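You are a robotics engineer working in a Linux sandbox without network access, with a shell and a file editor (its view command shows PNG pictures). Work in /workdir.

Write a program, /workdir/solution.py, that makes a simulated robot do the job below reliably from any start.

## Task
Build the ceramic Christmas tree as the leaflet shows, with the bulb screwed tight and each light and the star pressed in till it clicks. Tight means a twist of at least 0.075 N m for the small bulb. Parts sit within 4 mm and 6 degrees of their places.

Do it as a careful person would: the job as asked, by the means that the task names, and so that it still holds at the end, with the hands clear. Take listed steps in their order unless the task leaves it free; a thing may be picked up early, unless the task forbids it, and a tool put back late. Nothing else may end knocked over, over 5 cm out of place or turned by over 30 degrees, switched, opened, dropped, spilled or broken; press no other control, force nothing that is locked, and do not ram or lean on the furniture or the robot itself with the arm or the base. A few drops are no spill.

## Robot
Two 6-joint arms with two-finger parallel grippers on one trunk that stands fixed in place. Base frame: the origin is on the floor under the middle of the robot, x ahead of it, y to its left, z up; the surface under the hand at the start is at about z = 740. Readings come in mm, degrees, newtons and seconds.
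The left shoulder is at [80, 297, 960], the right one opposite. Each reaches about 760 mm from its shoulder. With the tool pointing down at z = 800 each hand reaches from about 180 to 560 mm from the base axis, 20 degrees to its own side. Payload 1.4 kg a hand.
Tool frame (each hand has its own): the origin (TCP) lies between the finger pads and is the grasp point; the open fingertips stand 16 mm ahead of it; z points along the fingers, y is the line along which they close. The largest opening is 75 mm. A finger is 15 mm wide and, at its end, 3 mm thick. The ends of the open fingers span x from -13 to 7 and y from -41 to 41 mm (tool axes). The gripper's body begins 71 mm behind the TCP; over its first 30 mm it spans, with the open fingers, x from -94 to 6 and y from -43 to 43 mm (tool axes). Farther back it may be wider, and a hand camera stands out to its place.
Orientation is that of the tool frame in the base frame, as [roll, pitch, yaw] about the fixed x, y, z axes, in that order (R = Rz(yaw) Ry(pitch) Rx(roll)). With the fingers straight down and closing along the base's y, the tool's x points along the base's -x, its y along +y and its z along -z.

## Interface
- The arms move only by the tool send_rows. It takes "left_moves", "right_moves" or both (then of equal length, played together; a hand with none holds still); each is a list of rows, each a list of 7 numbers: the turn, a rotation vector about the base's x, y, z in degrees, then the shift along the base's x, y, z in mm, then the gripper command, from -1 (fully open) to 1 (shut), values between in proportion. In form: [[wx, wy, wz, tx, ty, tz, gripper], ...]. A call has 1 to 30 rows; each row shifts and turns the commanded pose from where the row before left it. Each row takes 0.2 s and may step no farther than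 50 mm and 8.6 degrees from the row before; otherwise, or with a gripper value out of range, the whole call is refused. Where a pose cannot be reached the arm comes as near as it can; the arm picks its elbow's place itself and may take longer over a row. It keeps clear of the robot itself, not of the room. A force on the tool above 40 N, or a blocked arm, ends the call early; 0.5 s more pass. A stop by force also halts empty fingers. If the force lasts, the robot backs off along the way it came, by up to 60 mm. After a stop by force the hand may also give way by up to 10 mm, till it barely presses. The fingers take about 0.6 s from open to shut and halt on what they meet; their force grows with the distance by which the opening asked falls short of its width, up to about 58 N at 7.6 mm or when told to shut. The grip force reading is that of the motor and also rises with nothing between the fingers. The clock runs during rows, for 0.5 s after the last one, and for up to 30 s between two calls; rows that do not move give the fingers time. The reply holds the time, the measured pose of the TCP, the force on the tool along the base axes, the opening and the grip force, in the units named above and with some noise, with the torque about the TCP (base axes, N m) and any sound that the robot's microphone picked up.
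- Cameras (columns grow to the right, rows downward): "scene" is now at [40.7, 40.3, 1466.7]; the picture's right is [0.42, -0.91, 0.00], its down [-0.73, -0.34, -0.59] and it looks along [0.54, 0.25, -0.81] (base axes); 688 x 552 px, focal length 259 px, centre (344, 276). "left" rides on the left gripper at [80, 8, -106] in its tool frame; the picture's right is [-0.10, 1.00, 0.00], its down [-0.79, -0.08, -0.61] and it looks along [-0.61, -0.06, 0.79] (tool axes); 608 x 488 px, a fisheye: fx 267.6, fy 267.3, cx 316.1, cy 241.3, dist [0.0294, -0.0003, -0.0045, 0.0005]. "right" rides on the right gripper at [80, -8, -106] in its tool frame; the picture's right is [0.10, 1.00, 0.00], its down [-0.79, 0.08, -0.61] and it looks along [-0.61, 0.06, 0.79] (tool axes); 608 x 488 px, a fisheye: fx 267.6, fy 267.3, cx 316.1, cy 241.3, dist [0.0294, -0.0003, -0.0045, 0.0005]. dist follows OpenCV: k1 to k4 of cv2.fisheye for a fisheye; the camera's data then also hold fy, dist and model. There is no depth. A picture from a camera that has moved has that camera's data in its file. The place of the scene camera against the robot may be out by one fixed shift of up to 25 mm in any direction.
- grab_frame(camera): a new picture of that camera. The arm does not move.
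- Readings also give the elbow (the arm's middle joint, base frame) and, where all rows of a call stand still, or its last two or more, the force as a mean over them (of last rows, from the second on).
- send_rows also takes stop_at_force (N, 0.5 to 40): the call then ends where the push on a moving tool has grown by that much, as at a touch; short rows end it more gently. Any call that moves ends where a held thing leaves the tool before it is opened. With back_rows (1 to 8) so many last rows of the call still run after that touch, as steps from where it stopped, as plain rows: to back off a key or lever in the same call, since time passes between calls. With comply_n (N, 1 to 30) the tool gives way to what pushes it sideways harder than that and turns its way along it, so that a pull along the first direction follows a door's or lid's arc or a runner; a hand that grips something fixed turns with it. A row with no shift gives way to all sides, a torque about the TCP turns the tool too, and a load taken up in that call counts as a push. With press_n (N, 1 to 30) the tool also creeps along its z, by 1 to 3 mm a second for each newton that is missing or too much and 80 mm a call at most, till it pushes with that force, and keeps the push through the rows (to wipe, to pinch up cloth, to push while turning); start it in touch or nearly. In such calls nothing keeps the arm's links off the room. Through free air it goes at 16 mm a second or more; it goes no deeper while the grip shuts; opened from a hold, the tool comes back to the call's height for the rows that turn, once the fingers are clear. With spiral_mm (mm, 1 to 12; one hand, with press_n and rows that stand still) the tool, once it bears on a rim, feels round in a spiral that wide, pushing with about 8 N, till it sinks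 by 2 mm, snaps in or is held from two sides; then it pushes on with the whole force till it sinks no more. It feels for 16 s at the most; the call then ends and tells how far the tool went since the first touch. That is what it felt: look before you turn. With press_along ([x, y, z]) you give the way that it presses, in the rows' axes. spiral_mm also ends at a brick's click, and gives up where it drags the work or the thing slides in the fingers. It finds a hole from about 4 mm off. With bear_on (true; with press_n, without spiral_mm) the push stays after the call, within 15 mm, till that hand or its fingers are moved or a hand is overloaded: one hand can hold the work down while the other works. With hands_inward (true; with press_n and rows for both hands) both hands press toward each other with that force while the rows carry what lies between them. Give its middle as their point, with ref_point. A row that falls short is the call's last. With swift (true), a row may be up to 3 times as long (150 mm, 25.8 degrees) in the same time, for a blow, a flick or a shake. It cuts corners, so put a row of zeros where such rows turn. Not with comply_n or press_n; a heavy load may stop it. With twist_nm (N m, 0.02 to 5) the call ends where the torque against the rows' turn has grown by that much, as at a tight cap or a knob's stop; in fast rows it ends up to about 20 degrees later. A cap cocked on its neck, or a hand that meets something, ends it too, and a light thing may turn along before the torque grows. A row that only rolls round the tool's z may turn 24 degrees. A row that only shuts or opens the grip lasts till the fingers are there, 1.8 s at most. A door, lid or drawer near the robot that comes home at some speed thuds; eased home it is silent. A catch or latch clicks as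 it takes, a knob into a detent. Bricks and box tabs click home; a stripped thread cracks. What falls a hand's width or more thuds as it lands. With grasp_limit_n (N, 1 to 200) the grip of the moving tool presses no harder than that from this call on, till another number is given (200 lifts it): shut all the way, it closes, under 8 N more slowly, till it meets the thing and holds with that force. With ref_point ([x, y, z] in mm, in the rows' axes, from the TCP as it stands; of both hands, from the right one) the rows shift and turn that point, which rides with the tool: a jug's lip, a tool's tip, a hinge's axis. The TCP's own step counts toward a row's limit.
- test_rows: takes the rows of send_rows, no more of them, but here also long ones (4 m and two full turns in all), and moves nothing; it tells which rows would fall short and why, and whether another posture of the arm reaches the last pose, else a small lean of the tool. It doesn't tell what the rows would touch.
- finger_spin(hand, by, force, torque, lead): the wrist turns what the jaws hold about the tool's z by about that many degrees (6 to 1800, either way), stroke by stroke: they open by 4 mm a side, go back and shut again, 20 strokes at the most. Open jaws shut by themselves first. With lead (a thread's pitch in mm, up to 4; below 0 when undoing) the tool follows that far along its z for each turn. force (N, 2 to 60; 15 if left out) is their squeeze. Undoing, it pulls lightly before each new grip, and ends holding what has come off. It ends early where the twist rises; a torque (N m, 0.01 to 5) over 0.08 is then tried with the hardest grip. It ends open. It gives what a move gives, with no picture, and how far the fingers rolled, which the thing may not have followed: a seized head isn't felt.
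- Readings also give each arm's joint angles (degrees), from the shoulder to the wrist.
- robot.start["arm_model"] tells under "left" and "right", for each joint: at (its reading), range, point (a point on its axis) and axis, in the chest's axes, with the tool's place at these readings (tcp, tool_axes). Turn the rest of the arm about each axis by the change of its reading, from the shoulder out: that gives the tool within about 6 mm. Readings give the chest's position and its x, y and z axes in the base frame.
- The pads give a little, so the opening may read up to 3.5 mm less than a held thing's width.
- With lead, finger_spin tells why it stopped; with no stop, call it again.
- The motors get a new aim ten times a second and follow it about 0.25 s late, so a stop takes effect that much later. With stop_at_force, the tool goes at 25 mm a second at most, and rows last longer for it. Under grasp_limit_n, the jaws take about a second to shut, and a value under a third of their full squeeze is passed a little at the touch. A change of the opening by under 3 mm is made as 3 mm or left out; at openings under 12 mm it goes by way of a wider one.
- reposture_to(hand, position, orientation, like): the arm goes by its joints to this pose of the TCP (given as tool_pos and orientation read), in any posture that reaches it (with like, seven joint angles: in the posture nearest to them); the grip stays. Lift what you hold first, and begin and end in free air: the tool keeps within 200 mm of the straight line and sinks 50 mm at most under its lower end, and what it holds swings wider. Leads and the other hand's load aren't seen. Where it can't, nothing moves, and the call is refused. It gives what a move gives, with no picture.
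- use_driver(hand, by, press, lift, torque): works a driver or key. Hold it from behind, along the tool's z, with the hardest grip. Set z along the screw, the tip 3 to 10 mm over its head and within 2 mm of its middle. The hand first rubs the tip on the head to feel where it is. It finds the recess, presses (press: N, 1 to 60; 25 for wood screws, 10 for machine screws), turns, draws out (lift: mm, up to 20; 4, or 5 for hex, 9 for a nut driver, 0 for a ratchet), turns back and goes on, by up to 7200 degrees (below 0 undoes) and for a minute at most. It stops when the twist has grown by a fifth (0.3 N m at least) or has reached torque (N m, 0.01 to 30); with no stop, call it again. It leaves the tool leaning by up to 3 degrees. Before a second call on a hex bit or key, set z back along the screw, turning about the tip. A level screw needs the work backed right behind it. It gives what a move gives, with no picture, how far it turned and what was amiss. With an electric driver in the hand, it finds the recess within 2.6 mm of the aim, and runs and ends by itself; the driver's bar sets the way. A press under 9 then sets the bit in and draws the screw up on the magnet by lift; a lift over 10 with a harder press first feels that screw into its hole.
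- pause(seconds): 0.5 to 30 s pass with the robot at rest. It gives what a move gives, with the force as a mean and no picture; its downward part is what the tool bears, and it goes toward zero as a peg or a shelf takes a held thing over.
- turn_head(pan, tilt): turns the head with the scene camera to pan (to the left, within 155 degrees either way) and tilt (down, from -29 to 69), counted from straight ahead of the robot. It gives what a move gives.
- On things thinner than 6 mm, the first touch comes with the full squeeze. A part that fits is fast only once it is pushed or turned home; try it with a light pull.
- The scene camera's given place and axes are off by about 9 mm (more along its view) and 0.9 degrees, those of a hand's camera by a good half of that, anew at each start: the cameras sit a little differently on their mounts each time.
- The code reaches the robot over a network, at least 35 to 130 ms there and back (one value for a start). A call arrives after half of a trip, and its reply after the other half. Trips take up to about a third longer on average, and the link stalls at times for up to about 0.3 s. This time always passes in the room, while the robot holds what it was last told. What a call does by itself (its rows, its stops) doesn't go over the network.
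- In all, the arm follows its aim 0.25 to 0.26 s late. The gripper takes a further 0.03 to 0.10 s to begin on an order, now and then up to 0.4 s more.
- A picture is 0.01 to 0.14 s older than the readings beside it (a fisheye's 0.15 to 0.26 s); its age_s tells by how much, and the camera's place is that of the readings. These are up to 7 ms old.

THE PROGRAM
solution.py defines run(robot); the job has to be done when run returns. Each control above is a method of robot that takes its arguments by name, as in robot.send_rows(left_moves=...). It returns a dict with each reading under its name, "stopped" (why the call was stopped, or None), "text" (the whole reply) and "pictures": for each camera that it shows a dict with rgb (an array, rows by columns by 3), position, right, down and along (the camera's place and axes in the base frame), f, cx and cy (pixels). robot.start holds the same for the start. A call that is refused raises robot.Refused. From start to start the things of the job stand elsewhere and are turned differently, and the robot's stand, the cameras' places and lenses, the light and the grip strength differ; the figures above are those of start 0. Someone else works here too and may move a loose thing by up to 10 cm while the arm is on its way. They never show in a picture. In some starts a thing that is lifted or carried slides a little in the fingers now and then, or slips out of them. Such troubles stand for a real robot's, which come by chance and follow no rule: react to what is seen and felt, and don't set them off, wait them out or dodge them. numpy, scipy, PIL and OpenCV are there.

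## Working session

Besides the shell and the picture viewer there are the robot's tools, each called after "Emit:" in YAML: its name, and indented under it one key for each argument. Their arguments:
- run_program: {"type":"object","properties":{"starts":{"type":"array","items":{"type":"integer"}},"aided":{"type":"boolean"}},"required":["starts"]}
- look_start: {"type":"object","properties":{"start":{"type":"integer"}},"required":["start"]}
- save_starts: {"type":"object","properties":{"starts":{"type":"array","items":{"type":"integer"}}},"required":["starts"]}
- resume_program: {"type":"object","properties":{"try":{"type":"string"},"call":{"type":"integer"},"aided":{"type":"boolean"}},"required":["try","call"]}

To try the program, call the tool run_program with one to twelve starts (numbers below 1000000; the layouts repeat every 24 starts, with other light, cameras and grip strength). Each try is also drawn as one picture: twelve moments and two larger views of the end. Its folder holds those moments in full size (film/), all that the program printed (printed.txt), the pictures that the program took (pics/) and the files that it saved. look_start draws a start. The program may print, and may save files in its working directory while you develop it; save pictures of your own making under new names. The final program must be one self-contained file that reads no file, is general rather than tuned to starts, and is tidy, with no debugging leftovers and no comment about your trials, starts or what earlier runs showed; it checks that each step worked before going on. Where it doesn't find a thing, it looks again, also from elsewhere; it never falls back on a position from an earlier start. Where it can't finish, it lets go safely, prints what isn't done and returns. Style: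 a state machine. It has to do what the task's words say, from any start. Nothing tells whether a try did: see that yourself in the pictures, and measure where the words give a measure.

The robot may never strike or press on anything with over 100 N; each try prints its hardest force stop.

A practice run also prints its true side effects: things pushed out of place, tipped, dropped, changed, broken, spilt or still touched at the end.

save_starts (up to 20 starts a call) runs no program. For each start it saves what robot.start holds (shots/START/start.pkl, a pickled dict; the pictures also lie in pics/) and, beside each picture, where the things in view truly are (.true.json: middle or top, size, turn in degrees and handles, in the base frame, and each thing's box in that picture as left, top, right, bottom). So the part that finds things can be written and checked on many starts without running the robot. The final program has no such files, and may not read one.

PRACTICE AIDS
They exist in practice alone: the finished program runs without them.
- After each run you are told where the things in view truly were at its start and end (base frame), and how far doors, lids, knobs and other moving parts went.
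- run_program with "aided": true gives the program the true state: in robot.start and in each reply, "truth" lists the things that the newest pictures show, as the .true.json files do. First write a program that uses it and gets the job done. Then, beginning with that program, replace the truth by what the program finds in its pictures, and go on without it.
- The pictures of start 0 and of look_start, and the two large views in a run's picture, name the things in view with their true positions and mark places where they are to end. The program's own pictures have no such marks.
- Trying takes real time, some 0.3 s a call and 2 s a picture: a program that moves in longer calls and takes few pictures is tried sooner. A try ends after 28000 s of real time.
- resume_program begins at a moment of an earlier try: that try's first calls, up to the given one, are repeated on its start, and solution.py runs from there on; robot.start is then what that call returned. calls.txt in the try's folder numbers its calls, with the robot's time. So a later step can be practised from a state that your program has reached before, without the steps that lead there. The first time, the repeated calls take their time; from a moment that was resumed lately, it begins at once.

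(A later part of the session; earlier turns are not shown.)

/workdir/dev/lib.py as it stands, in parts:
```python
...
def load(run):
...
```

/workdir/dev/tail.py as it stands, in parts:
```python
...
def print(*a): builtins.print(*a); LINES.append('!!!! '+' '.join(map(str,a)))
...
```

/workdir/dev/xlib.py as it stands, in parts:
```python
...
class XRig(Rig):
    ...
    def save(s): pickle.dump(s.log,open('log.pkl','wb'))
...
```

```bash
cd /workdir/dev; cat src/58_hands.py
```

```text
# ---------------------------------------------------------------- handling

# What the two cameras aim at: the colour and shape for the setting hand's camera, then for the watching one.
SOCKET_MARKS = (("white", SOCKET), ("dark", SOCKET_HOLE))
WELL_MARKS = (("dark", WELL),) * 2
STEM_MARKS = (("dark", lathe([(-14, 9.2), (0, 9.2)])),) * 2


class Guide:
    """Both cameras' sight of a mouth, and of the end of the piece that the right hand is to put into it."""

    def __init__(self, rig, mouth, marks):
        self.rig, self.marks, self.near_mouth, self.far_mouth, self.bias = rig, marks, mouth, mouth, np.zeros(3)

    def offset(self):
        """The way from the end of the piece to the mouth. A hand that has not come to rest is given time."""
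        for _ in range(3):
            way = self.sighting()
            if way is not None:
                return way
            self.rig.play(self.rig.right, [], 6)
        raise Trouble(f"the {self.rig.right.held.name} and its place are not seen well enough")

    def sighting(self):
        """The same by one picture of each camera, or None."""
        arm, piece = self.rig.right, self.rig.right.held
        near, far = self.rig.look(arm), self.rig.look(self.rig.left)
        end, axes = near.tool_at + near.tool_axes @ arm.held_at, near.tool_axes @ arm.held_axes
        parts = np.zeros(4)
        near_mouth, parts[0] = sight(near, *self.marks[0], self.near_mouth, 10)
        far_mouth, parts[1] = sight(far, *self.marks[1], self.far_mouth, 2.5)
        near_end, parts[2] = sight(near, piece.end_colour, piece.end, end, 10, axes)
        expected = near_end + far_mouth - near_mouth
        if piece.kind == "bulb":
            far_end, parts[3] = sight_end(far, piece, expected + self.bias, axes, (2, 4, 7, 12))
        else:
            far_end, axes = sight_held(far, piece, expected + self.bias, axes, near.tool_axes[:, 1])
            far_end, parts[3] = sight_end(far, piece, far_end, axes, (1.0,))
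        if parts.min() < 0.45:
            return None
        if axes[2, 2] < np.cos(np.radians(10.5)):
            raise Trouble(f"the {piece.name} hangs askew in the fingers")
        self.near_mouth, self.far_mouth = near_mouth, far_mouth
        arm.held_at, self.bias = near.tool_axes.T @ (near_end - near.tool_at), far_end - expected
        return crossing(near, near_mouth, far, far_mouth) - crossing(near, near_end, far, far_end)

    def depth(self):
        """How far below the mouth the end of the piece lies."""
        view = self.rig.look(self.rig.right)
        end = view.tool_at + view.tool_axes @ self.rig.right.held_at
        seen, part = sight(view, *self.marks[0], np.r_[end[:2], self.near_mouth[2]], 10)
        return seen[2] - end[2] if part > 0.45 and apart(seen, end) < 2.5 else 0.0


class Hands:
    """Taking, putting, turning and pressing things, each with its check."""

    def __init__(self, rig, scene):
        self.rig, self.scene, self.left, self.right = rig, scene, rig.left, rig.right

    def check_place(self, thing, arm, within):
        """Look whether a thing still lies as was planned for. Returns by how much it has turned."""
        view = self.rig.look(arm)
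        follow_board(view, self.scene)
        was = copy.copy(thing)
        if not find_again(view, self.scene, thing):
            raise Trouble(f"the {thing.name} is not where it was")
        turned = 0.0
        if isinstance(thing, Piece):
            find_neighbours(view, self.scene, thing)
            turned = wrap(thing.yaw - was.yaw, 360 if thing.lying else 180) + 90 * (thing.lying != was.lying)
        if abs(turned) > 15 or apart(thing.middle, was.middle) > within:
            raise Moved(f"the {thing.name} lies otherwise than was thought")
        return turned

    def take(self, thing, grasp, look=True):
        """Look at a thing from just above it, come down and shut the fingers on it."""
        rig, arm = self.rig, grasp.arm
        rig.leave_tree(arm)
        self.scene.failures.append((thing.middle, grasp))
        pose = thing.grasp(grasp.yaw, grasp.pitch, grasp.slide)
        rig.make_way(arm, rig.track(arm, [pose], arm.home))
        if arm.gap < max(grasp.gap, 50) - 3:
            rig.jaws(arm, max(grasp.gap, 50))
        rig.hover(arm, pose, RISE, 35)
        yaw = grasp.yaw + (self.check_place(thing, arm, 12) if look else 0.0)
        position, rotation = thing.grasp(yaw, grasp.pitch, grasp.slide)
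        if arm.solve(position, rotation, arm.q, 1.2) is None:
            raise Moved(f"the {thing.name} lies farther off than was thought")
        beside = Obstacles([piece for piece in self.scene.pieces if piece is not thing], []).balls
        if between(arm.hand(position + 4 * UP, rotation, grasp.gap), beside) < -2.5:
            raise Moved(f"a piece lies in the fingers' way beside the {thing.name}")
        if arm.gap > grasp.gap + 3:
            rig.jaws(arm, grasp.gap)
        rig.descend(arm, position, rotation, 30, 10, free=isinstance(thing, Tier))
        self.shut(thing, grasp._replace(yaw=yaw))
        self.scene.failures.pop()

    def shut(self, thing, grasp):
        """Shut the fingers on a thing, barely touching what it lies on. An awkward grasp is made low and gently."""
        rig, arm, lying = self.rig, grasp.arm, isinstance(thing, Piece) and thing.lying
        skew = abs(wrap(grasp.yaw - thing.yaw, 180)) * lying
        awkward, endwise = lying and (grasp.pitch >= 45 or grasp.slide or skew > 10), skew > 60
        for _ in range(3 if awkward else 0):
            if arm.force[2] < 2.5:
                rig.shift(arm, -1.3 * UP)
        if arm.force[2] > 5.5:
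            rig.shift(arm, (arm.force[2] - 3) / 5 * UP)
        gap = rig.jaws(arm, 0, 15 if awkward else 30 if thing.kind == "bulb" else 200)
        least, most = 2 if endwise or grasp.slide else thing.width - 5, (thing.length if endwise else thing.width) + 3
        if not least < gap < most:
            raise Trouble(f"the {thing.name} is not well in the fingers")
        arm.take_up(thing, holding(thing, grasp))

    @staticmethod
    def check_grip(arm):
        if arm.gap < 2.0:
            raise Trouble(f"the {arm.held.name} has left the fingers")

    def lift(self, arm, by=RISE):
        arm.weight = arm.held.weight
        self.rig.shift(arm, by * UP)
        self.check_grip(arm)

    def lay(self, arm, laid):
        """Lay the held piece down."""
        piece, (position, rotation) = arm.held, laying(laid, arm.hold)
        bulk = placed(arm.bulk, position, rotation)
        position = position + max(laid.middle[2] - laid.radius - (bulk[:, 2] - bulk[:, 3]).min() - 1, 0) * UP
        self.rig.hover(arm, (position, rotation), RISE)
        self.check_grip(arm)
        self.rig.descend(arm, position, rotation, 30, 10, free=False)
        piece.lie_as(laid)
        self.rig.release(arm, max(arm.hold.gap, 24))

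    def put_down(self, arm):
        """Lower what is held till it touches, and let go."""
        rows = {arm.name + "_moves": [[0, 0, 0, 0, 0, -12, arm.grip]] * 30}
        self.rig.call("send_rows", stop_at_force=4, **rows)
        arm.aim, arm.push = arm.q.copy(), None
        self.rig.release(arm, 75)

    def move(self, piece, grasp, laid):
        self.take(piece, grasp)
        self.lift(grasp.arm)
        self.lay(grasp.arm, laid)

    def rake(self, piece, stroke):
        """Lay the shut fingers flat on a piece and roll it nearer."""
        rig, arm, (position, rotation) = self.rig, stroke.arm, stroke.pose
        rig.leave_tree(arm)
        rig.jaws(arm, 0)
        rig.hover(arm, stroke.pose, RISE)
        self.check_place(piece, arm, 10)
        rig.descend(arm, position, rotation, 30, 6, free=False)
        rig.follow(arm, rig.track(arm, [(position + k / 4 * stroke.pull, rotation) for k in range(1, 5)], arm.q), 2.5)
        rig.shift(arm, RISE * UP, 6)
        if not find_again(rig.look(arm), self.scene, piece):
            raise Trouble(f"the {piece.name} has rolled out of sight")

    def check_hang(self):
        """Look how the tier hangs in the left hand: it may have slid in the fingers."""
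        arm, seen, view = self.left, copy.copy(self.left.held), self.rig.look(self.left)
        foot, noise = view.tool_at + view.tool_axes @ arm.held_at, np.array([1.0, 1.0, 3.5])
        seen.foot, seen.level, seen.axes = foot, foot[2], turn([0, 0, bearing(view.tool_axes @ arm.held_axes[:, 0])])
        if fit_tier(view, seen, 15) > 2:
            arm.held_at = arm.held_at + view.tool_axes.T @ (seen.foot - foot - np.clip(seen.foot - foot, -noise, noise))

    def stand(self, foot, yaw, rise):
        """Set the held tier or base on a place. Returns how much higher than expected it has come to rest."""
        rig, arm, tier = self.rig, self.left, self.left.held
        pose = arm.holding_upright(foot, yaw)
        rig.hover(arm, pose, rise)
        self.check_grip(arm)
        rig.descend(arm, pose[0] + 18 * UP, pose[1], rise - 18, 10)
        if tier.count:
            self.check_hang()
        rig.descend(arm, *arm.holding_upright(foot, yaw), 18, 5, free=False)
        arm.weight = 0.0
        rig.press(arm, 1)
        rig.press(arm, 3)
        tier.foot, tier.axes = np.array(foot), turn([0, 0, bearing(arm.pose()[1] @ arm.held_axes[:, 0])])
        rig.ease(arm)
        return arm.where(arm.held_at)[2] - foot[2]

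    def swing(self, tier, socket, station, side=90):
        """Take a stacked tier by its collar and turn it till a socket points to the station.

        The hand ends with its heading so many degrees to the side of the station.
        """
        rig, arm = self.rig, self.left

        def due():
            return wrap(station - tier.yaw - 360 * socket / tier.count)

        for _ in range(5):
            for most in (185, 160, 135):
                start = np.clip(side - due(), 50, most)
                if arm.solve(*tier.grasp(station + start, HOLDING_PITCH, 38)) is not None:
                    break
            self.take(tier, Grasp(arm, station + start, HOLDING_PITCH, tier.berth))
            by = np.clip(due(), side - start - 10, side - start + 10)
            shares = np.linspace(0, 1, 3 + int(abs(by) / 10))
            angles = rig.track(arm, [tier.grasp(station + start + by * k, HOLDING_PITCH, 2) for k in shares], arm.q)
            rig.make_way(arm, angles[::2])
            if abs(by) > 1:
                arm.weight = tier.weight
                rig.follow(arm, angles, 20, 2, 1.5)
                arm.weight = 0.0
                tier.axes = turn([0, 0, bearing(arm.pose()[1] @ arm.held_axes[:, 0])])
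            if abs(due()) < 5:
                return
        raise Trouble(f"the {tier.name} does not turn")

    def shove(self, arm, tier, yaw):
        """Ease the top tier across its play toward yaw, against the way that the pressing hands drag all tiers."""
        self.rig.ease(arm)
        position, rotation = arm.pose()
        self.rig.press(arm, 1.9, rotation.T @ (tier.foot - position), 3 * heading(yaw), unit(heading(yaw) + UP))

    def screw(self, torque):
        """Take the bulb anew from above and give it a turn. Returns whether that was stopped by the given twist."""
        rig, arm, base = self.rig, self.left, self.scene.base
        rotation = attitude(bearing(base.foot - arm.foot))
        rig.make_way(arm, rig.track(arm, [(base.foot + 74 * UP, rotation)], arm.home))
        rig.hover(arm, (base.foot + 74 * UP, rotation), 50, 40)
        rig.jaws(arm, 50)
        if not find_again(rig.look(arm), self.scene, base):
            raise Trouble("the base is not where it was")
        self.scene.carry_along(base)
        rig.descend(arm, base.foot + 74 * UP, rotation, 35)
        if not 16 < rig.jaws(arm, 0, 15) < 25:
            self.scene.fitted.clear()
            raise Trouble("the bulb does not stand in its socket")
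        reply = rig.call("finger_spin", hand=arm.name, by=360, force=15, torque=torque, lead=2)
        arm.aim = arm.q.copy()
        rig.jaws(arm, 50)
        rig.shift(arm, (base.foot[2] + 124 - arm.pose()[0][2]) * UP)
        rig.pin(arm)
        return "twist" in (reply["stopped"] or "")

    def insert(self, mouth, yaw, marks):
        """Sink the piece in the right hand into a mouth that the left camera has found. Returns the way to it.

        It comes down a little short of the mouth and slides on under a light push, till it drops in.
        """
        rig, arm, piece, short = self.rig, self.right, self.right.held, -heading(yaw)
        position, rotation = arm.holding_upright(mouth, yaw)
        drop = min(12, rig.hover(arm, (position, rotation), 18, 13, 9, insist=False) - 4)
        self.check_grip(arm)
        guide, leeways, rig.clicked = Guide(rig, mouth, marks), itertools.cycle(either_way(1.2)), False
        start = position = arm.pose()[0]
        leeway = next(leeways)
        for attempt in range(12):
            miss, slack = guide.offset() - leeway * short, 0.1 * min(attempt, 6)
            ahead, aside, below = miss @ turn([0, 0, yaw])
            position = position + (miss + 4 * UP + short) * (1.0 if attempt < 2 else 0.6)
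            if apart(position, start) > 22:
                break
            if attempt and abs(ahead - 1) < 1.1 + slack and abs(aside) < 0.55 + slack and -8 < below < -1:
                rig.drive(arm, arm.held_at, [(miss + short + 0.5 * UP, 0.1), (miss + short - 0.5 * UP, 3),
                                             (miss + 0.3 * short - 6 * UP, 3)])
                depth, enough = guide.depth(), 4.0 if piece.kind == "star" and attempt < 6 else 2.4
                if 1.2 < depth <= enough:
                    rig.drive(arm, arm.held_at, [(miss - 7 * UP, 6)])
                    depth = guide.depth()
                if rig.clicked or depth > enough:
                    return miss
                rig.ease(arm)
                leeway = next(leeways)
            rig.descend(arm, position, rotation, drop)
        raise Trouble(f"the {piece.name} does not find its way in")

    def press_in(self, mouth, yaw, marks):
        """Insert the piece in the right hand and press it home, ever harder till it is heard to click."""
        rig, arm = self.rig, self.right
        for _ in range(3):
            way = self.insert(mouth, yaw, marks)
            for stages in ([(7, 11), (10, 16)], [(12, 19)], [(13, 22)], [(15, 22)]):
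                rig.drive(arm, arm.held_at, [(way - depth * UP, force) for depth, force in stages])
                if rig.clicked:
                    return
            rig.ease(arm)
            rig.shift(arm, 20 * UP)
        raise Trouble(f"the {arm.held.name} does not click")

    def watch(self, mouth, station, skew=0):
        """The left camera's view of a mouth from the side, from where it leaves room for the right hand's piece."""
        rig, arm, right, setting = self.rig, self.left, self.right, attitude(station + 180, 55)
        angles = rig.track(right, [(mouth + rise * UP - setting @ PAD, setting) for rise in (50, 25)], right.home)
        angles += [right.q] * (right.held is not None)
        obstacles = self.scene.obstacles(right.held).plus(arm=np.vstack([right.body(q, 25) for q in angles]))
        rig.jaws(arm, 75)
        for distance, side, pitch in itertools.product((225, 250, 275), either_way(15, 30), (50, 40, 30, 20)):
            rotation = attitude(station + 90 + side + skew, pitch)
            camera = mouth - distance * heading(station + 90 + side + skew) + 0.36 * distance * UP
            q = arm.solve(camera - rotation @ arm.mount()[0], rotation, spare=3)
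            if q is not None and obstacles.room(arm.body(q)) > 18:
                rig.go(arm, q, insist=right.held is None)
                return rig.look(arm)
        raise Trouble("the left camera finds no place to watch from")
```

```bash
cd /workdir/dev; cat src/30_rig.py; cat src/28_things.py
```

```text
# ---------------------------------------------------------------- motion

class Trouble(Exception):
    """A step went wrong in a way that a new attempt may mend."""


class Moved(Trouble):
    """A thing was seen to lie otherwise than was planned for."""


class Stuck(Trouble):
    """No grasp is left to try, so those that have failed get another chance."""


Push = collections.namedtuple("Push", "start lag point by")
# Ways round things: up, and toward the arm's foot. What may slip from the fingers has more low ways to choose from.
ASIDE = ((50, 0), (40, 60), (0, 70), (130, 20), (110, 130), (230, 90))
LOW_ASIDE = ((25, 0), (20, 40), (75, 0), (70, 70), (25, 120), (100, 60), (165, 60))


class Rig:
    """Both arms and their cameras, driven in true coordinates and clear of what the scene holds."""

    def __init__(self, robot, scene):
        self.robot, self.scene, self.clicked = robot, scene, False
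        self.left, self.right = Arm("left", robot.start), Arm("right", robot.start)
        self.arms = (self.left, self.right)

    def other(self, arm):
        return self.right if arm is self.left else self.left

    def call(self, control, **arguments):
        """Use one of the robot's controls and take in the reply."""
        try:
            reply = getattr(self.robot, control)(**arguments)
        except self.robot.Refused as refusal:
            raise Trouble(f"{control} was refused: {refusal}")
        if "left_tool_pos" in reply:
            for arm in self.arms:
                arm.read(reply)
        self.clicked |= any("heard" in line and ("snap" in line or "click" in line)
                            for line in reply["text"].splitlines())
        return reply

    def look(self, arm):
        return View(self.call("grab_frame", camera=arm.name)["pictures"][arm.name], arm)

    def send(self, arm, aims, still, **options):
        """Lead the arm's aim through joint angles, one row each. Returns why it was stopped, or None."""
        poses = [arm.forward(q) for q in [arm.aim, *aims]]
        rows = [[*map(float, turn_of(b[1] @ a[1].T)), *map(float, b[0] - a[0]), arm.grip]
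                for a, b in zip(poses, poses[1:] + poses[-1:] * still)]
        for first in range(0, len(rows), 30):
            reply = self.call("send_rows", **{arm.name + "_moves": rows[first:first + 30]}, **options)
            if reply["stopped"] or "out of reach" in reply["text"]:
                for halted in self.arms if "now the measured" in (reply["stopped"] or "") else [arm]:
                    halted.aim, halted.push = halted.q.copy(), None
                return reply["stopped"] or "out of reach"
        arm.aim = np.array([arm.aim, *aims][-1])
        return None

    def play(self, arm, aims, still=2, **options):
        """The same, but an arm that has met something goes back the way it came, and any stop is trouble."""
        way = [arm.aim, *aims]
        fault = self.send(arm, aims, still, **options)
        if fault:
            passed = way[:np.argmin([np.linalg.norm(q - arm.q) for q in way])][::-1]
            if passed and "left the tool" not in fault:
                self.send(arm, self.steps(arm, arm.q, passed[0], 15.0) + passed[1:], 2)
            raise Trouble(f"the {arm.name} arm was stopped: {fault}")

    @staticmethod
    def steps(arm, a, b, speed, ease=1.0):
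        """Joint angles from a to b, in steps of at most speed mm that shrink toward the end with an ease over 1."""
        count = 1
        while True:
            path = [b + (a - b) * (1 - k / count) ** ease for k in range(count + 1)]
            poses = [arm.forward(q) for q in path]
            worst = max(max(np.linalg.norm(u[0] - v[0]) / speed,
                            np.linalg.norm(turn_of(u[1] @ v[1].T)) / min(8.0, speed / 3))
                        for u, v in zip(poses, poses[1:]))
            if worst <= 1:
                return path[1:]
            count = max(count + 1, int(count * worst))

    def lead(self, arm, angles, sides, speed, still=2, ease=1.0):
        """Bring the motors through the given angles, aiming past each by its lag to that side and for the load."""
        aims = [arm.aim]
        for k, (q, side) in enumerate(zip(angles, sides)):
            goal = q + np.where(side > 0, arm.lag[1], arm.lag[-1]) * np.abs(side)
            goal += arm.torques(q, arm.weight * UP) / STIFFNESS
            aims += self.steps(arm, aims[-1], goal, speed, ease if k == len(angles) - 1 else 1.0)
        self.play(arm, aims[1:], still)

    def follow(self, arm, angles, speed, still=2, ease=1.0):
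        sides = [np.clip((b - a) / DEAD_BAND, -1, 1) for a, b in zip([arm.q, *angles], angles)]
        self.lead(arm, angles, sides, speed, still, ease)

    @staticmethod
    def track(arm, poses, q):
        """Motor angles along true poses that follow each other closely."""
        angles = []
        for position, rotation in poses:
            q = arm.solve(position, rotation, q)
            if q is None:
                raise Trouble(f"a pose lies out of the {arm.name} arm's reach")
            angles.append(q)
        return angles

    def shift(self, arm, by, speed=12.0):
        """Move the tool along a straight line, which at the end of its reach bends toward the arm's foot."""
        position, rotation = arm.pose()
        ways = [by + back * unit(np.r_[(arm.foot - position)[:2], 0]) for back in (0, 8, 20, 40)]
        by = next((way for way in ways if arm.solve(position + way, rotation, arm.q) is not None), by)
        shares = np.linspace(0, 1, 2 + int(np.linalg.norm(by) / 15))[1:]
        self.follow(arm, self.track(arm, [(position + k * by, rotation) for k in shares], arm.q), speed, 1)

    def descend(self, arm, position, rotation, drop, speed=8.0, free=True):
        """Come straight down on a pose. Each joint arrives from the same side every time, which makes it exact.

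        Where the tool ends in free air with the elbow well bent, what it falls short by is learnt as the joints' lag.
        """
        heights = np.linspace(drop, 0, 2 + int(drop / 15))
        angles = self.track(arm, [(position + h * UP, rotation) for h in heights], arm.q)
        side = np.where(angles[-1] - angles[-2] < -0.5 * DEAD_BAND, -1, 1)
        angles = [q - 1.5 * side * DEAD_BAND * h / drop for q, h in zip(angles, heights)]
        self.lead(arm, angles[:1] + angles, [-side] + [side] * len(heights), speed)
        if free and arm.q[2] > 4 * STRAIGHT:
            for way, lag in arm.lag.items():
                lag += np.where(side == way, 0.4 * np.clip(angles[-1] - arm.q, -1, 1), 0)

    def drive(self, arm, point, stages, speed=10.0, along=-UP):
        """Go through stages of a shift from where the push began and a force on a point that rides with the tool.

        The aim runs ahead by what motors and links give under that force, so the tool keeps its line and its lean.
        """
        if arm.push is None:
            arm.push = Push(arm.q.copy(), arm.aim - arm.q, point, np.zeros(3))
        position, rotation = arm.pose(arm.push.start)
        aims = [arm.aim]
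        for by, force in stages:
            begin, q = self.track(arm, [(position, rotation), (position + by, rotation)], arm.push.start)
            goal = arm.push.start + arm.push.lag + q - begin
            goal += arm.torques(q, force * along, point) * (1 / STIFFNESS + YIELD)
            aims += self.steps(arm, aims[-1], goal, speed if force > 5 or not force else 4.0)
        arm.push = arm.push._replace(by=np.array(by))
        self.play(arm, aims[1:], 1)

    def press(self, arm, force, point=PAD, by=np.zeros(3), along=-UP):
        """Bear on a point that rides with the tool, just where it has come to stand or a little way from there."""
        arm.push = Push(arm.q - YIELD * (arm.aim - arm.q) * STIFFNESS, 0.0, point, np.zeros(3))
        self.drive(arm, point, [(by, force)], along=along)

    def ease(self, arm):
        """Take a push off."""
        if arm.push:
            self.drive(arm, arm.push.point, [(arm.push.by, 0)], 15.0)
        arm.push = None

    def jaws(self, arm, gap, force=200.0):
        """Open or shut the fingers to a gap, pressing no harder than force. Returns the gap reached."""
        arm.grip = float(np.clip(1 - gap / 37.5, -1, 1))
        if self.send(arm, [], 4, grasp_limit_n=force):
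            self.play(arm, [], 4, grasp_limit_n=force)
        return arm.gap

    def release(self, arm, gap, back=0.0):
        """Take any push off, open the fingers and draw them away."""
        self.ease(arm)
        self.jaws(arm, gap)
        arm.let_go()
        self.shift(arm, 30 * UP - back * arm.pose()[1][:, 2], 15)

    def leave_tree(self, arm):
        """Let go of the tree, if that is what the hand holds."""
        if isinstance(arm.held, Tier) and arm.held.stacked:
            self.release(arm, arm.held.berth)

    def route(self, arm, goal, obstacles):
        """Joint angles by way of which the arm comes clear to a goal, or None."""
        nodes, loaded = [arm.q, goal, self.rest(arm)], isinstance(arm.held, Piece)
        for q, far in ((arm.q, goal), (goal, arm.q)):
            position, rotation = arm.pose(q)
            inward, onward = unit(np.r_[(arm.foot - position)[:2], 0]), np.r_[(arm.pose(far)[0] - position)[:2], 0]
            ways = [up * UP + back * inward for up, back in ASIDE + LOW_ASIDE * loaded]
            nodes += [arm.solve(position + way, rotation, q, 1 + 2 * loaded) for way in [*ways, 0.5 * onward]]
            nodes.append(np.r_[q[0], self.rest(arm)[1:]])
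        nodes = [q for q in nodes if q is not None]
        bodies = [arm.body(q) for q in nodes]
        rooms, heights = [obstacles.room(body) for body in bodies[:2]], [arm.pose(q)[0][2] for q in nodes]
        level = max(heights[:2])

        def length(a, b):
            return np.linalg.norm((a - b)[:, :3], axis=1).max()

        def clear(i, j):
            for share in np.linspace(1, 0, 2 + int(length(bodies[i], bodies[j]) / 15), endpoint=False):
                body = arm.body(nodes[i] + share * (nodes[j] - nodes[i]))
                needed = min(25, *[room - 3 + 0.1 * length(body, end) for room, end in zip(rooms, bodies)])
                if obstacles.room(body) < needed:
                    return False
            return True

        queue, reached = [(0.0, 0.0, [0])], set()
        while queue:
            _, cost, path = heapq.heappop(queue)
            if path[-1] in reached or (len(path) > 1 and not clear(*path[-2:])):
                continue
            if path[-1] == 1:
                return [nodes[k] for k in path[1:]]
            reached.add(path[-1])
            for k in set(range(len(nodes))) - reached:
                further = cost + 20 + length(bodies[path[-1]], bodies[k]) + 3 * loaded * max(heights[k] - level, 0)
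                heapq.heappush(queue, (further + length(bodies[k], bodies[1]), further, path + [k]))
        return None

    @staticmethod
    def rest(arm):
        """Motor angles at which the arm is out of the other's way."""
        yaw = 35 * arm.side
        return arm.solve(np.r_[arm.foot[:2], 1010] + 250 * heading(yaw), attitude(yaw, 15))

    def park(self, arm):
        if isinstance(arm.held, Piece):
            raise Trouble(f"the hand with the {arm.held.name} is in the other's way")
        self.go(arm, self.rest(arm), insist=False)

    def reset(self, arm):
        self.park(arm)
        self.pin(arm)

    def pin(self, arm):
        """Give the arm its aim outright: a stop or a spin leaves it unknown where exactly the aim lies."""
        position, rotation = arm.forward(arm.aim)
        self.call("reposture_to", hand=arm.name, position=position.tolist(),
                  orientation=Rotation.from_matrix(rotation).as_euler("xyz", degrees=True).tolist(),
                  like=np.insert(arm.aim, 2, 0).tolist())
        arm.forget_lag()

    def make_way(self, arm, angles):
        """Park the other arm if it stands where this one is to be."""
        other = self.other(arm)
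        if min(between_arms(arm.body(q), other.body(other.q)) for q in angles) < 25:
            self.park(other)

    def go(self, arm, goal, insist=True):
        """Travel to the given motor angles. To insist is to park the other arm where that is needed."""
        other = self.other(arm)
        self.leave_tree(arm)
        obstacles = self.scene.obstacles(arm.held, other.held if isinstance(other.held, Piece) else None)
        if insist:
            self.make_way(arm, [goal])
        path = self.route(arm, goal, obstacles.plus(arm=other.body(other.q)))
        if path is None and insist:
            self.park(other)
            path = self.route(arm, goal, obstacles.plus(arm=other.body(other.q)))
        if path is None:
            raise Trouble(f"the {arm.name} arm finds no clear way")
        self.follow(arm, path, 30.0 if arm.held else 45.0, 5, ease=1.8)

    def hover(self, arm, pose, *rises, insist=True):
        """Travel to a place straight above a pose, by the first of the rises that is well within reach. Returns it."""
        rise = next((rise for rise in rises if arm.solve(pose[0] + rise * UP, pose[1], spare=3) is not None), rises[-1])
        self.go(arm, self.track(arm, [(pose[0] + rise * UP, pose[1])], arm.home)[0], insist)
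        return rise

    def vantages(self, arm, target, distances, yaws=either_way(25, 50, 80), pitches=(15, 30, 0, 45)):
        """Motor angles at which the camera has a free view of a target below the fingers."""
        obstacles = self.scene.obstacles(arm.held)
        screens = Obstacles(obstacles.things, [])
        for distance, yaw, pitch in itertools.product(distances, yaws, pitches):
            rotation = attitude(bearing(target - arm.foot) + yaw, pitch)
            camera = target - distance * unit(rotation @ [-0.22, 0, 1])
            q = arm.solve(camera - rotation @ arm.mount()[0], rotation, spare=7)
            if q is not None and obstacles.room(arm.body(q)) > 25:
                if screens.room(balls(((*camera, 0), (*(target + 70 * unit(camera - target)), 0), 15))) > 0:
                    yield q

    def view(self, arm, target, distances, **choice):
        """A picture of a target, or None where no vantage is free."""
        for q in self.vantages(arm, np.asarray(target, float), distances, **choice):
            self.go(arm, q)
            return self.look(arm)
        return None


# ---------------------------------------------------------------- things

BOARD_TOP = 758.4
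BOARD_HOLES = np.array([(40.0 * i, -34.0 * j, 0.0) for i in range(3) for j in range(6 - i)])
BOARD_MIDDLE, BOARD_HALF = np.array([55.0, -84.0, 0.0]), np.array([85.0, 105.0])
STAR_HOLE = np.array([120.0, -34.0, 0.0])
PEG_LENGTH = 11.5
COLOURS = ("red", "yellow", "blue")
NAMES = {"bulb": "bulb", "star": "star", **{colour: colour + " light" for colour in COLOURS}}


def on_board(board, points):
    """Points given from the board's first hole, in the base frame. A board is x, y and its turn."""
    return np.asarray(points, float) @ turn([0, 0, board[2]]).T + [board[0], board[1], BOARD_TOP]


def level_at(board, place, inset=0.0):
    """Height of what a thing lies on at a place: the board or the table."""
    local = (place - on_board(board, BOARD_MIDDLE)) @ turn([0, 0, board[2]])
    return BOARD_TOP if np.all(np.abs(local[:2]) < BOARD_HALF - inset) else TABLE


class Piece:
    """A light, the bulb or the star: the end of its peg or cap, and its axes, z toward its tip."""

    def __init__(self, kind, foot, axes):
        self.kind, self.foot, self.axes = kind, np.array(foot, float), axes
        self.view, self.score, self.part, self.quality = None, 0.0, 0.0, 0.0
        self.whole, self.end, self.length, self.radius, self.waist, self.droop = FORMS.get(kind, FORMS["light"])
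        self.colour, self.end_colour = {"bulb": ("cream", "gold"), "star": ("yellow",) * 2}.get(kind, (kind,) * 2)
        self.name, self.shape, self.weight = NAMES[kind], self.whole, 0.0

    @classmethod
    def laid(cls, kind, middle, yaw, level, on_edge=False):
        """A piece that lies on a level with its tip toward yaw. The star may also rest on two of its points."""
        piece = cls(kind, middle, np.eye(3))
        droop, height, roll = (-18.0, 16.9, 0) if on_edge else (piece.droop, piece.radius, 90)
        piece.axes = turn([0, 0, yaw]) @ turn([0, 90 + droop, 0]) @ turn([0, 0, roll])
        piece.foot = np.r_[middle[:2], level + height] - piece.waist * piece.axes[:, 2]
        return piece

    @classmethod
    def stood(cls, kind, mouth, yaw=0.0):
        """A piece that stands in a hole, which hides its peg."""
        piece = cls(kind, mouth - PEG_LENGTH * UP, turn([0, 0, yaw]))
        piece.shape = piece.whole[1:]
        return piece

    def lie_as(self, other):
        self.foot, self.axes, self.shape = other.foot, other.axes, other.shape

    @property
    def middle(self):
        return self.foot + self.waist * self.axes[:, 2]

    @property
    def lying(self):
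        return bool(self.axes[2, 2] < 0.5)

    @property
    def yaw(self):
        return bearing(self.axes[:, 2 if self.lying else 0])

    @property
    def width(self):
        """Its size between the fingers: a star that lies flat is taken by two of its points."""
        return 39.0 if self.kind == "star" and abs(self.axes[2, 1]) > 0.5 else 2 * self.radius

    def grasp(self, yaw, pitch, slide=0.0):
        """Pose of the tool that takes it, slide mm toward its tip. Where it lies, the fingers go down to its level."""
        rotation, middle = attitude(yaw, pitch), self.middle + slide * self.axes[:, 2]
        if not self.lying:
            return middle - rotation @ ([0, 0, 10] if self.kind == "star" else [0.5, 0, 14]), rotation
        position = middle - rotation @ [np.clip(pitch / 5, 0, 6), 0, 16]
        position[2] = self.middle[2] - self.radius - (FINGER[:, :3] @ rotation[2] - FINGER[:, 3]).min()
        return position + 0.8 * (pitch < -20 and middle[2] > BOARD_TOP) * UP, rotation

    def bulk(self):
        """Balls that cover it, in its own axes."""
        if self.kind == "star":
            return balls(((0, 0, 3, 3), (0, 0, 52, 5), 7), ((-16, 0, 41, 5), (16, 0, 41, 5), 5),
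                         ((-10, 0, 23, 5), (10, 0, 23, 5), 2))
        return balls(((0, 0, 2, self.radius / 2), (0, 0, self.waist - 5, self.radius), 4),
                     ((0, 0, self.waist, self.radius), (0, 0, self.length - 3, self.radius / 2), 5))


# Shape, shape of the lower end, length, radius, where the fingers take it, and how far its tip hangs when it lies.
FORMS = {"light": (lathe(PEG, LIGHT_BODY), lathe(PEG, [*LIGHT_BODY[:2], (17, 5.85)]), 40.0, 5.85, 19.5, 0.0),
         "bulb": (lathe(BULB_GLASS), lathe(BULB_CAP), 51.0, 11.0, 26.0, 4.0),
         "star": (lathe(PEG, STAR_NECK) + [star_point(72 * k) for k in range(5)], lathe(PEG, STAR_NECK),
                  56.5, 3.5, 37.0, 2.0)}


class Tier:
    """The base or a tier of the tree: the middle of its foot and its axes, x toward its first socket."""

    def __init__(self, name, colour, count, ring, mouth, height, collar, shoulder, seat, weight):
        self.kind, self.name, self.colour, self.count, self.ring, self.mouth = "tier", name, colour, count, ring, mouth
        self.height, self.collar, self.shoulder, self.seat, self.weight = height, collar, shoulder, seat, weight
        self.foot, self.axes, self.level, self.stacked, self.filled = None, np.eye(3), TABLE, False, []
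        self.width = 2 * collar

    @property
    def yaw(self):
        return bearing(self.axes[:, 0])

    @property
    def middle(self):
        """Where the fingers take it."""
        return self.foot + UP * (self.height - (2 if self.collar > 10 else 5))

    @property
    def berth(self):
        """The opening with which fingers come to it and leave it where it stands in the tree."""
        return min(75, self.width + 35)

    @property
    def clearance(self):
        """From how high it has to come down on its seat: the lowest tier passes over the bulb."""
        return 75 if self.colour == COLOURS[0] else 42

    def grasp(self, yaw, pitch, slide=0.0):
        """Pose of the tool that takes it, slide mm higher. Fingers that reach far out take it with their ends."""
        rotation = attitude(yaw, pitch)
        return self.middle + slide * UP - rotation @ (PAD + [0, 0, 4 * (pitch > 70) + 3 * (pitch > 78)]), rotation

    def at(self, place, sockets=1):
        """A copy that stands in the tree at a place with all its lights; with more sockets it covers any turn."""
        ghost = copy.copy(self)
        ghost.foot, ghost.count = np.r_[place[:2], self.seat], self.count * sockets
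        ghost.filled = range(ghost.count)
        return ghost

    def mouths(self):
        """Mouths of the sockets, in its own axes."""
        return np.array([self.ring * heading(360 * k / self.count) + self.mouth * UP for k in range(self.count)])

    def socket(self, number):
        """Where the mouth of a socket lies."""
        return self.foot + self.axes @ self.mouths()[number]

    def fittings(self):
        """Balls that cover the sockets and the lights in them, in its own axes."""
        rows = [[*(mouth + rise * UP), radius] for k, mouth in enumerate(self.mouths())
                for rise, radius in [(-6, 9)] + [(4, 6), (12, 6), (19, 5), (25, 3.5)] * (k in self.filled)]
        return np.array(rows).reshape(-1, 4)

    def bulk(self):
        rim = [[*((self.ring - 18) * heading(a) + 12 * UP), 12] for a in range(0, 360, 20)]
        return np.vstack([rim, [0, 0, 15, 15], self.fittings()])

    def distance(self, points):
        """About how far points lie from its body and collar."""
        r, z = np.hypot(*(points - self.foot)[:, :2].T), points[:, 2] - self.foot[2]
        wide, narrow, low, high = self.ring - 6, self.shoulder, 24, self.height - (13 if self.collar > 10 else 22)
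        slope = ((r - wide) * (high - low) + (z - low) * (wide - narrow)) / np.hypot(high - low, wide - narrow)
        body = np.maximum(np.maximum(r - wide, z - high), slope)
        return np.maximum(np.minimum(body, np.maximum(r - self.collar, z - self.height)), -z)


class Scene:
    """What is known to stand on the table."""

    def __init__(self):
        self.board, self.board_was, self.leaflet, self.extent, self.pieces = None, None, None, None, []
        self.base = Tier("base", None, 0, 78.0, 0.0, 47.0, 27.0, 52.0, TABLE, 10.0)
        self.tiers = [Tier("large tier", "red", 6, 89.0, 23.2, 72.0, 25.0, 39.0, 775.0, 4.3),
                      Tier("middle tier", "yellow", 5, 67.0, 22.7, 66.0, 17.0, 31.0, 833.0, 2.5),
                      Tier("small tier", "blue", 4, 46.5, 21.4, 82.0, 9.3, 14.0, 885.0, 1.5)]
        self.fitted, self.failures = [], []

    @property
    def top(self):
        """The topmost tier of the tree so far, or the base."""
        return [self.base, *[tier for tier in self.tiers if tier.stacked]][-1]

    @property
    def next_tier(self):
        return next(tier for tier in self.tiers if not tier.stacked)

    @property
    def parts(self):
        """How many parts have been put on the base."""
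        return len(self.fitted) + sum(tier.stacked + len(tier.filled) for tier in self.tiers)

    def rounds(self):
        """The base and the tiers, as far as they have been found."""
        return [tier for tier in [self.base, *self.tiers] if tier.foot is not None]

    def loose(self, *kinds):
        return [piece for piece in self.pieces if piece.kind in kinds]

    def carry_along(self, tier):
        """The whole tree stands where this part of it does."""
        for thing in [self.base, *[tier for tier in self.tiers if tier.stacked], *self.fitted]:
            thing.foot[:2] = tier.foot[:2]

    def obstacles(self, *without):
        things = [t for t in self.rounds() + self.pieces + self.fitted * (self.base not in without) if t not in without]
        boxes = STAND + [self.leaflet] * (self.leaflet is not None)
        if self.extent is None:
            return Obstacles(things, boxes + [UNSEEN])
        return Obstacles(things, boxes + [Box(on_board(self.board, BOARD_MIDDLE), self.board[2], BOARD_HALF)])

    def places(self):
        """Level places to lay a piece on, among where things were seen: first the board, unless that has crept far."""
        places = list(on_board(self.board, [(x, y, 0) for x in (10, 55, 100) for y in (-150, -105, -60, -20)]))
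        (near, right), (_, left) = self.extent
        table = [np.array([x, y, TABLE]) for x in np.arange(near + 20, 600, 45) for y in np.arange(right, left, 45)]
        table = [place for place in table if level_at(self.board, place, -35) == TABLE]
        table.sort(key=lambda place: apart(place, places[1]))
        crept = apart(on_board(self.board, BOARD_MIDDLE), on_board(self.board_was, BOARD_MIDDLE))
        return places + table if crept < 25 else table + places


class Box(collections.namedtuple("Box", "top yaw half lean", defaults=[0.0])):
    """A box that stands on the floor: the middle of its top, its turn, half its sides, and how it leans back."""

    def distance(self, points):
        local = (points - self.top) @ turn([0, 0, self.yaw])
        local[..., 0] -= self.lean * (points[..., 2] - TABLE)
        beyond = np.concatenate([np.abs(local[..., :2]) - self.half, local[..., 2:]], -1)
        return np.linalg.norm(np.maximum(beyond, 0), axis=-1) + np.minimum(beyond.max(-1), 0)


STAND = [Box((0, 0, 925), 0, (135, 350)), Box((0, 0, 885), 0, (178, 450))]
UNSEEN = Box((500, 200, 825), 0, (400, 700))


class Obstacles:
    """Things to keep clear of, and the balls of the other arm."""

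    def __init__(self, things, boxes, arm=NO_BALLS):
        self.things, self.boxes, self.arm = things, boxes, arm
        self.tiers = [t for t in things if isinstance(t, Tier)]
        self.balls = np.vstack([NO_BALLS] + [placed(t.fittings() if t in self.tiers else t.bulk(), t.foot, t.axes)
                                             for t in things])

    def plus(self, things=(), arm=NO_BALLS):
        return Obstacles([*self.things, *things], self.boxes, arm)

    def room(self, body):
        """The least distance between the given balls and anything else."""
        points = body[:, :3]
        distance = points[:, 2] - TABLE
        for solid in self.boxes + self.tiers:
            distance = np.minimum(distance, solid.distance(points))
        return min((distance - body[:, 3]).min(), between(body, self.balls), between_arms(body, self.arm))


def between(first, second):
    """The least distance between two sets of balls."""
    return (cdist(first[:, :3], second[:, :3]) - first[:, 3:] - second[:, 3]).min(initial=1000.0)


def between_arms(first, second):
    """The same for two arms, less the wide berth that wrists and forearms are given."""
    berth = np.maximum.outer(*[np.interp(body[:, 3], (43, 48), (0, 65)) for body in (first, second)])
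    return (cdist(first[:, :3], second[:, :3]) - first[:, 3:] - second[:, 3] - berth).min(initial=1000.0)
```

```bash
cd /workdir; ls -d */ ; ls tries | tail -15; d=$(ls -d tries/050*239* 2>/dev/null); echo $d; find . -maxdepth 3 -path '*050*' | head -30
```

```text
__pycache__/
dev/
pics/
runs/
shots/
start0/

./dev/solution_050.py
./dev/src_050
./dev/src_050/50_find.py
./dev/src_050/58_hands.py
./dev/src_050/10_geometry.py
./dev/src_050/60_builder.py
./dev/src_050/30_rig.py
./dev/src_050/25_view.py
./dev/src_050/20_arm.py
./dev/src_050/40_calibrate.py
./dev/src_050/28_things.py
./dev/src_050/27_outline.py
./dev/src_050/55_plan.py
./runs/050_start237
./runs/050_start237/film
./runs/050_start237/calls.txt
./runs/050_start237/solution.py
./runs/050_start237/printed.txt
./runs/050_start237/pics
./runs/050_start237/film.png
./runs/050_start242
./runs/050_start242/film
./runs/050_start242/calls.txt
./runs/050_start242/solution.py
./runs/050_start242/printed.txt
./runs/050_start242/pics
./runs/050_start242/film.png
./runs/050_start243
./runs/050_start243/film
./runs/050_start243/calls.txtls: cannot access 'tries': No such file or directory
```

```bash
cd /workdir/runs/050_start239; cat printed.txt | cut -c1-200 | head -40; sed -n '281,345p' calls.txt | cut -c1-220; ls film; ls pics | sed -n '1,400p' | grep png | tr '\n' ' '
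```

```text
clear: the blue light is not well in the fingers
clear: the blue light lies otherwise than was thought
clear: the blue light lies otherwise than was thought
clear: the blue light is not well in the fingers
clear: the blue light is not well in the fingers
clear: the blue light lies otherwise than was thought
clear: the blue light lies otherwise than was thought
clear: the blue light lies otherwise than was thought
clear: the blue light lies otherwise than was thought
set_bulb: the bulb is not where it was
tighten: the bulb does not stand in its socket
tighten: the bulb does not stand in its socket
tighten: the bulb does not stand in its socket
tighten: the bulb does not stand in its socket
tighten: the bulb does not stand in its socket
tighten: the bulb does not stand in its socket
tighten: the bulb does not stand in its socket
tighten: the bulb does not stand in its socket
tighten: the bulb does not stand in its socket
tighten: the bulb does not stand in its socket
tighten: the bulb does not stand in its socket
Not done: the bulb, the large tier, 6 of the red lights, the middle tier, 5 of the yellow lights, the small tier, 4 of the blue lights, the star
281 614.6 s send_rows
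282 616.0 s send_rows
283 617.4 s send_rows
284 620.4 s send_rows
285 620.5 s grab_frame
286 623.1 s send_rows
287 624.0 s send_rows
288 625.5 s send_rows
289 627.2 s send_rows
290 628.5 s send_rows
291 629.8 s send_rows
292 632.4 s send_rows
293 633.9 s send_rows
294 635.3 s send_rows
295 636.3 s send_rows
296 637.6 s send_rows
297 639.1 s send_rows
298 644.1 s send_rows
299 644.1 s grab_frame
300 645.1 s send_rows
301 646.5 s send_rows
302 647.2 s send_rows
303 648.6 s send_rows
304 652.8 s send_rows
305 653.6 s reposture_to
306 658.6 s send_rows
307 659.4 s reposture_to
308 662.3 s send_rows
309 662.4 s grab_frame
310 665.0 s send_rows
311 665.0 s grab_frame
312 667.5 s send_rows
313 667.5 s grab_frame
314 670.1 s send_rows
315 670.2 s grab_frame
316 674.2 s send_rows
317 677.3 s send_rows
318 677.3 s grab_frame
319 680.1 s send_rows
320 680.2 s grab_frame
321 682.4 s send_rows
322 682.5 s grab_frame
323 685.1 s send_rows
324 685.1 s grab_frame
325 687.5 s send_rows
326 687.6 s grab_frame
327 690.2 s send_rows
328 690.3 s grab_frame
329 694.7 s send_rows
330 702.7 s send_rows
331 703.6 s send_rows
332 703.7 s grab_frame
333 706.3 s send_rows
334 710.0 s send_rows
335 710.8 s send_rows
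336 712.1 s send_rows
337 713.1 s send_rows
338 714.4 s send_rows
339 715.4 s send_rows
340 716.2 s reposture_to
341 721.4 s send_rows
342 722.2 s reposture_to
343 725.8 s send_rows
344 725.8 s grab_frame
345 728.5 s send_rows
00_0s.png
01_38s.png
02_87s.png
03_134s.png
04_215s.png
05_305s.png
06_480s.png
07_667s.png
08_875s.png
09_1026s.png
10_1208s.png
11_1352s.png
000_left.png 000_right.png 000_scene.png 008_left.png 011_left.png 013_left.png 016_left.png 018_left.png 021_left.png 023_left.png 026_left.png 028_left.png 030_left.png 036_right.png 038_right.png 042_right.png 045_right.png 047_right.png 050_right.png 052_right.png 055_right.png 058_right.png 060_right.png 065_right.png 067_right.png 069_right.png 072_right.png 076_left.png 078_left.png 080_left.png 083_left.png 085_left.png 087_left.png 092_left.png 107_right.png 128_right.png 130_right.png 132_right.png 134_right.png 138_left.png 140_left.png 142_left.png 144_left.png 146_left.png 149_left.png 154_right.png 167_left.png 170_left.png 183_left.png 186_left.png 191_left.png 194_left.png 209_right.png 211_right.png 213_right.png 215_right.png 218_left.png 221_left.png 223_left.png 225_left.png 227_left.png 229_left.png 233_right.png 249_left.png 260_left.png 264_left.png 268_left.png 281_right.png 284_right.png 286_right.png 288_right.png 291_left.png 293_left.png 295_left.png 297_left.png 299_left.png 301_left.png 306_left.png 308_left.png 310_left.png 312_left.png 315_left.png 327_left.png 342_right.png 352_right.png 354_right.png 357_right.png 359_right.png 362_left.png 364_left.png 366_left.png 368_left.png 370_left.png 372_left.png 377_left.png 389_right.png 391_right.png 393_right.png 395_right.png 399_left.png 401_left.png 403_left.png 405_left.png 407_left.png 409_left.png 413_left.png 426_right.png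 428_right.png 430_right.png 432_right.png 435_left.png 437_left.png 439_left.png 441_left.png 443_left.png 445_left.png 450_left.png 462_right.png 464_right.png 466_right.png 468_right.png 471_left.png 473_left.png 475_left.png 478_left.png 480_left.png 482_left.png 486_left.png 498_right.png 500_right.png 502_right.png 505_right.png 508_left.png 510_left.png 512_left.png 514_left.png 516_left.png 518_left.png 522_left.png 535_right.png 537_right.png 539_right.png 541_right.png 544_left.png 546_left.png 548_left.png 550_left.png 552_left.png 554_left.png 558_left.png 571_right.png 573_right.png 575_right.png 577_right.png 580_left.png 582_left.png 584_left.png 586_left.png 588_left.png 590_left.png 595_left.png 607_right.png 609_right.png 611_right.png 613_right.png 616_left.png 618_left.png 620_left.png 622_left.png 624_left.png 626_left.png 631_left.png 643_right.png 645_right.png 647_right.png 649_right.png 652_left.png 654_left.png 656_left.png 658_left.png 660_left.png 662_left.png 667_left.png 679_right.png 681_right.png 683_right.png 685_right.png 688_left.png 690_left.png 692_left.png 694_left.png 696_left.png 698_left.png 702_left.png 715_right.png 717_right.png 719_right.png 721_right.png 724_left.png 726_left.png 
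```

```bash
cd /workdir/runs/050_start244; cat printed.txt | cut -c1-200 | head -40; grep -n -i "left the tool" calls.txt | cut -c1-200; wc -l calls.txt
```

```text
clear: the blue light lies otherwise than was thought
tighten: the base is not where it was
light: the right arm was stopped: stopped in row 12 (right hand): the held thing left the tool; the commanded pose is now the measured one
present: the left arm was stopped: stopped in row 9 (left hand): the held thing left the tool; the commanded pose is now the measured one
present: no blue light lies so that it can be taken
present: no blue light lies so that it can be taken
present: no blue light lies so that it can be taken
present: no blue light lies so that it can be taken
present: no blue light lies so that it can be taken
present: no blue light lies so that it can be taken
present: no blue light lies so that it can be taken
present: no blue light lies so that it can be taken
present: no blue light lies so that it can be taken
present: no blue light lies so that it can be taken
present: no blue light lies so that it can be taken
Not done: 1 of the blue lights, the star
1362 calls.txt
```

```bash
cd /workdir/runs/050_start239; python3 - <<'E'
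import json, numpy as np
from PIL import Image, ImageDraw
names="264_left 268_left 281_right 284_right 286_right 288_right 291_left 301_left 306_left 315_left 327_left 342_right".split()
W=Image.new('RGB',(608*4//1,488*3))
for k,n in enumerate(names):
    im=Image.open(f'pics/{n}.png').convert('RGB'); d=ImageDraw.Draw(im); d.text((5,5),n,fill=(255,0,0))
    W.paste(im,(608*(k%4),488*(k//4)))
W.resize((1824,1098)).save('/tmp/m.png')
print(json.load(open('pics/281_right.json')))
E
sed -n '225,281p' calls.txt | tr '\n' ';'
```

```text
{'position': [159.1, -307.8, 1053.7], 'right': [-0.1263, 0.9918, -0.0223], 'down': [0.6825, 0.1032, 0.7235], 'along': [0.7198, 0.0761, -0.6899], 'f': 267.6, 'cx': 316.1, 'cy': 241.3, 'fy': 267.3, 'dist': [0.0294, -0.0003, -0.0045, 0.0005], 'model': 'fisheye', 'age_s': 0.199}
225 501.1 s send_rows;226 501.2 s grab_frame;227 504.3 s send_rows;228 509.1 s send_rows;229 509.1 s grab_frame;230 511.9 s send_rows;231 513.1 s send_rows;232 517.1 s send_rows;233 518.0 s send_rows;234 519.4 s send_rows;235 520.4 s send_rows;236 521.7 s send_rows;237 522.7 s send_rows;238 523.5 s reposture_to;239 530.1 s send_rows;240 530.9 s reposture_to;241 533.5 s send_rows;242 533.6 s grab_frame;243 536.6 s send_rows;244 536.7 s grab_frame;245 539.1 s send_rows;246 539.1 s grab_frame;247 541.8 s send_rows;248 541.8 s grab_frame;249 545.0 s send_rows;250 548.6 s send_rows;251 548.7 s grab_frame;252 552.1 s send_rows;253 552.2 s grab_frame;254 554.6 s send_rows;255 554.6 s grab_frame;256 557.3 s send_rows;257 557.3 s grab_frame;258 559.7 s send_rows;259 559.8 s grab_frame;260 562.4 s send_rows;261 562.5 s grab_frame;262 566.5 s send_rows;263 572.5 s send_rows;264 576.7 s send_rows;265 576.8 s grab_frame;266 584.7 s send_rows;267 584.7 s grab_frame;268 587.6 s send_rows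;269 587.6 s grab_frame;270 594.8 s send_rows;271 594.8 s grab_frame;272 598.6 s send_rows;273 598.7 s grab_frame;274 600.0 s send_rows;275 602.6 s send_rows;276 603.6 s send_rows;277 605.3 s send_rows;278 607.1 s send_rows;279 611.3 s send_rows;280 613.7 s send_rows;281 614.6 s send_rows;
```

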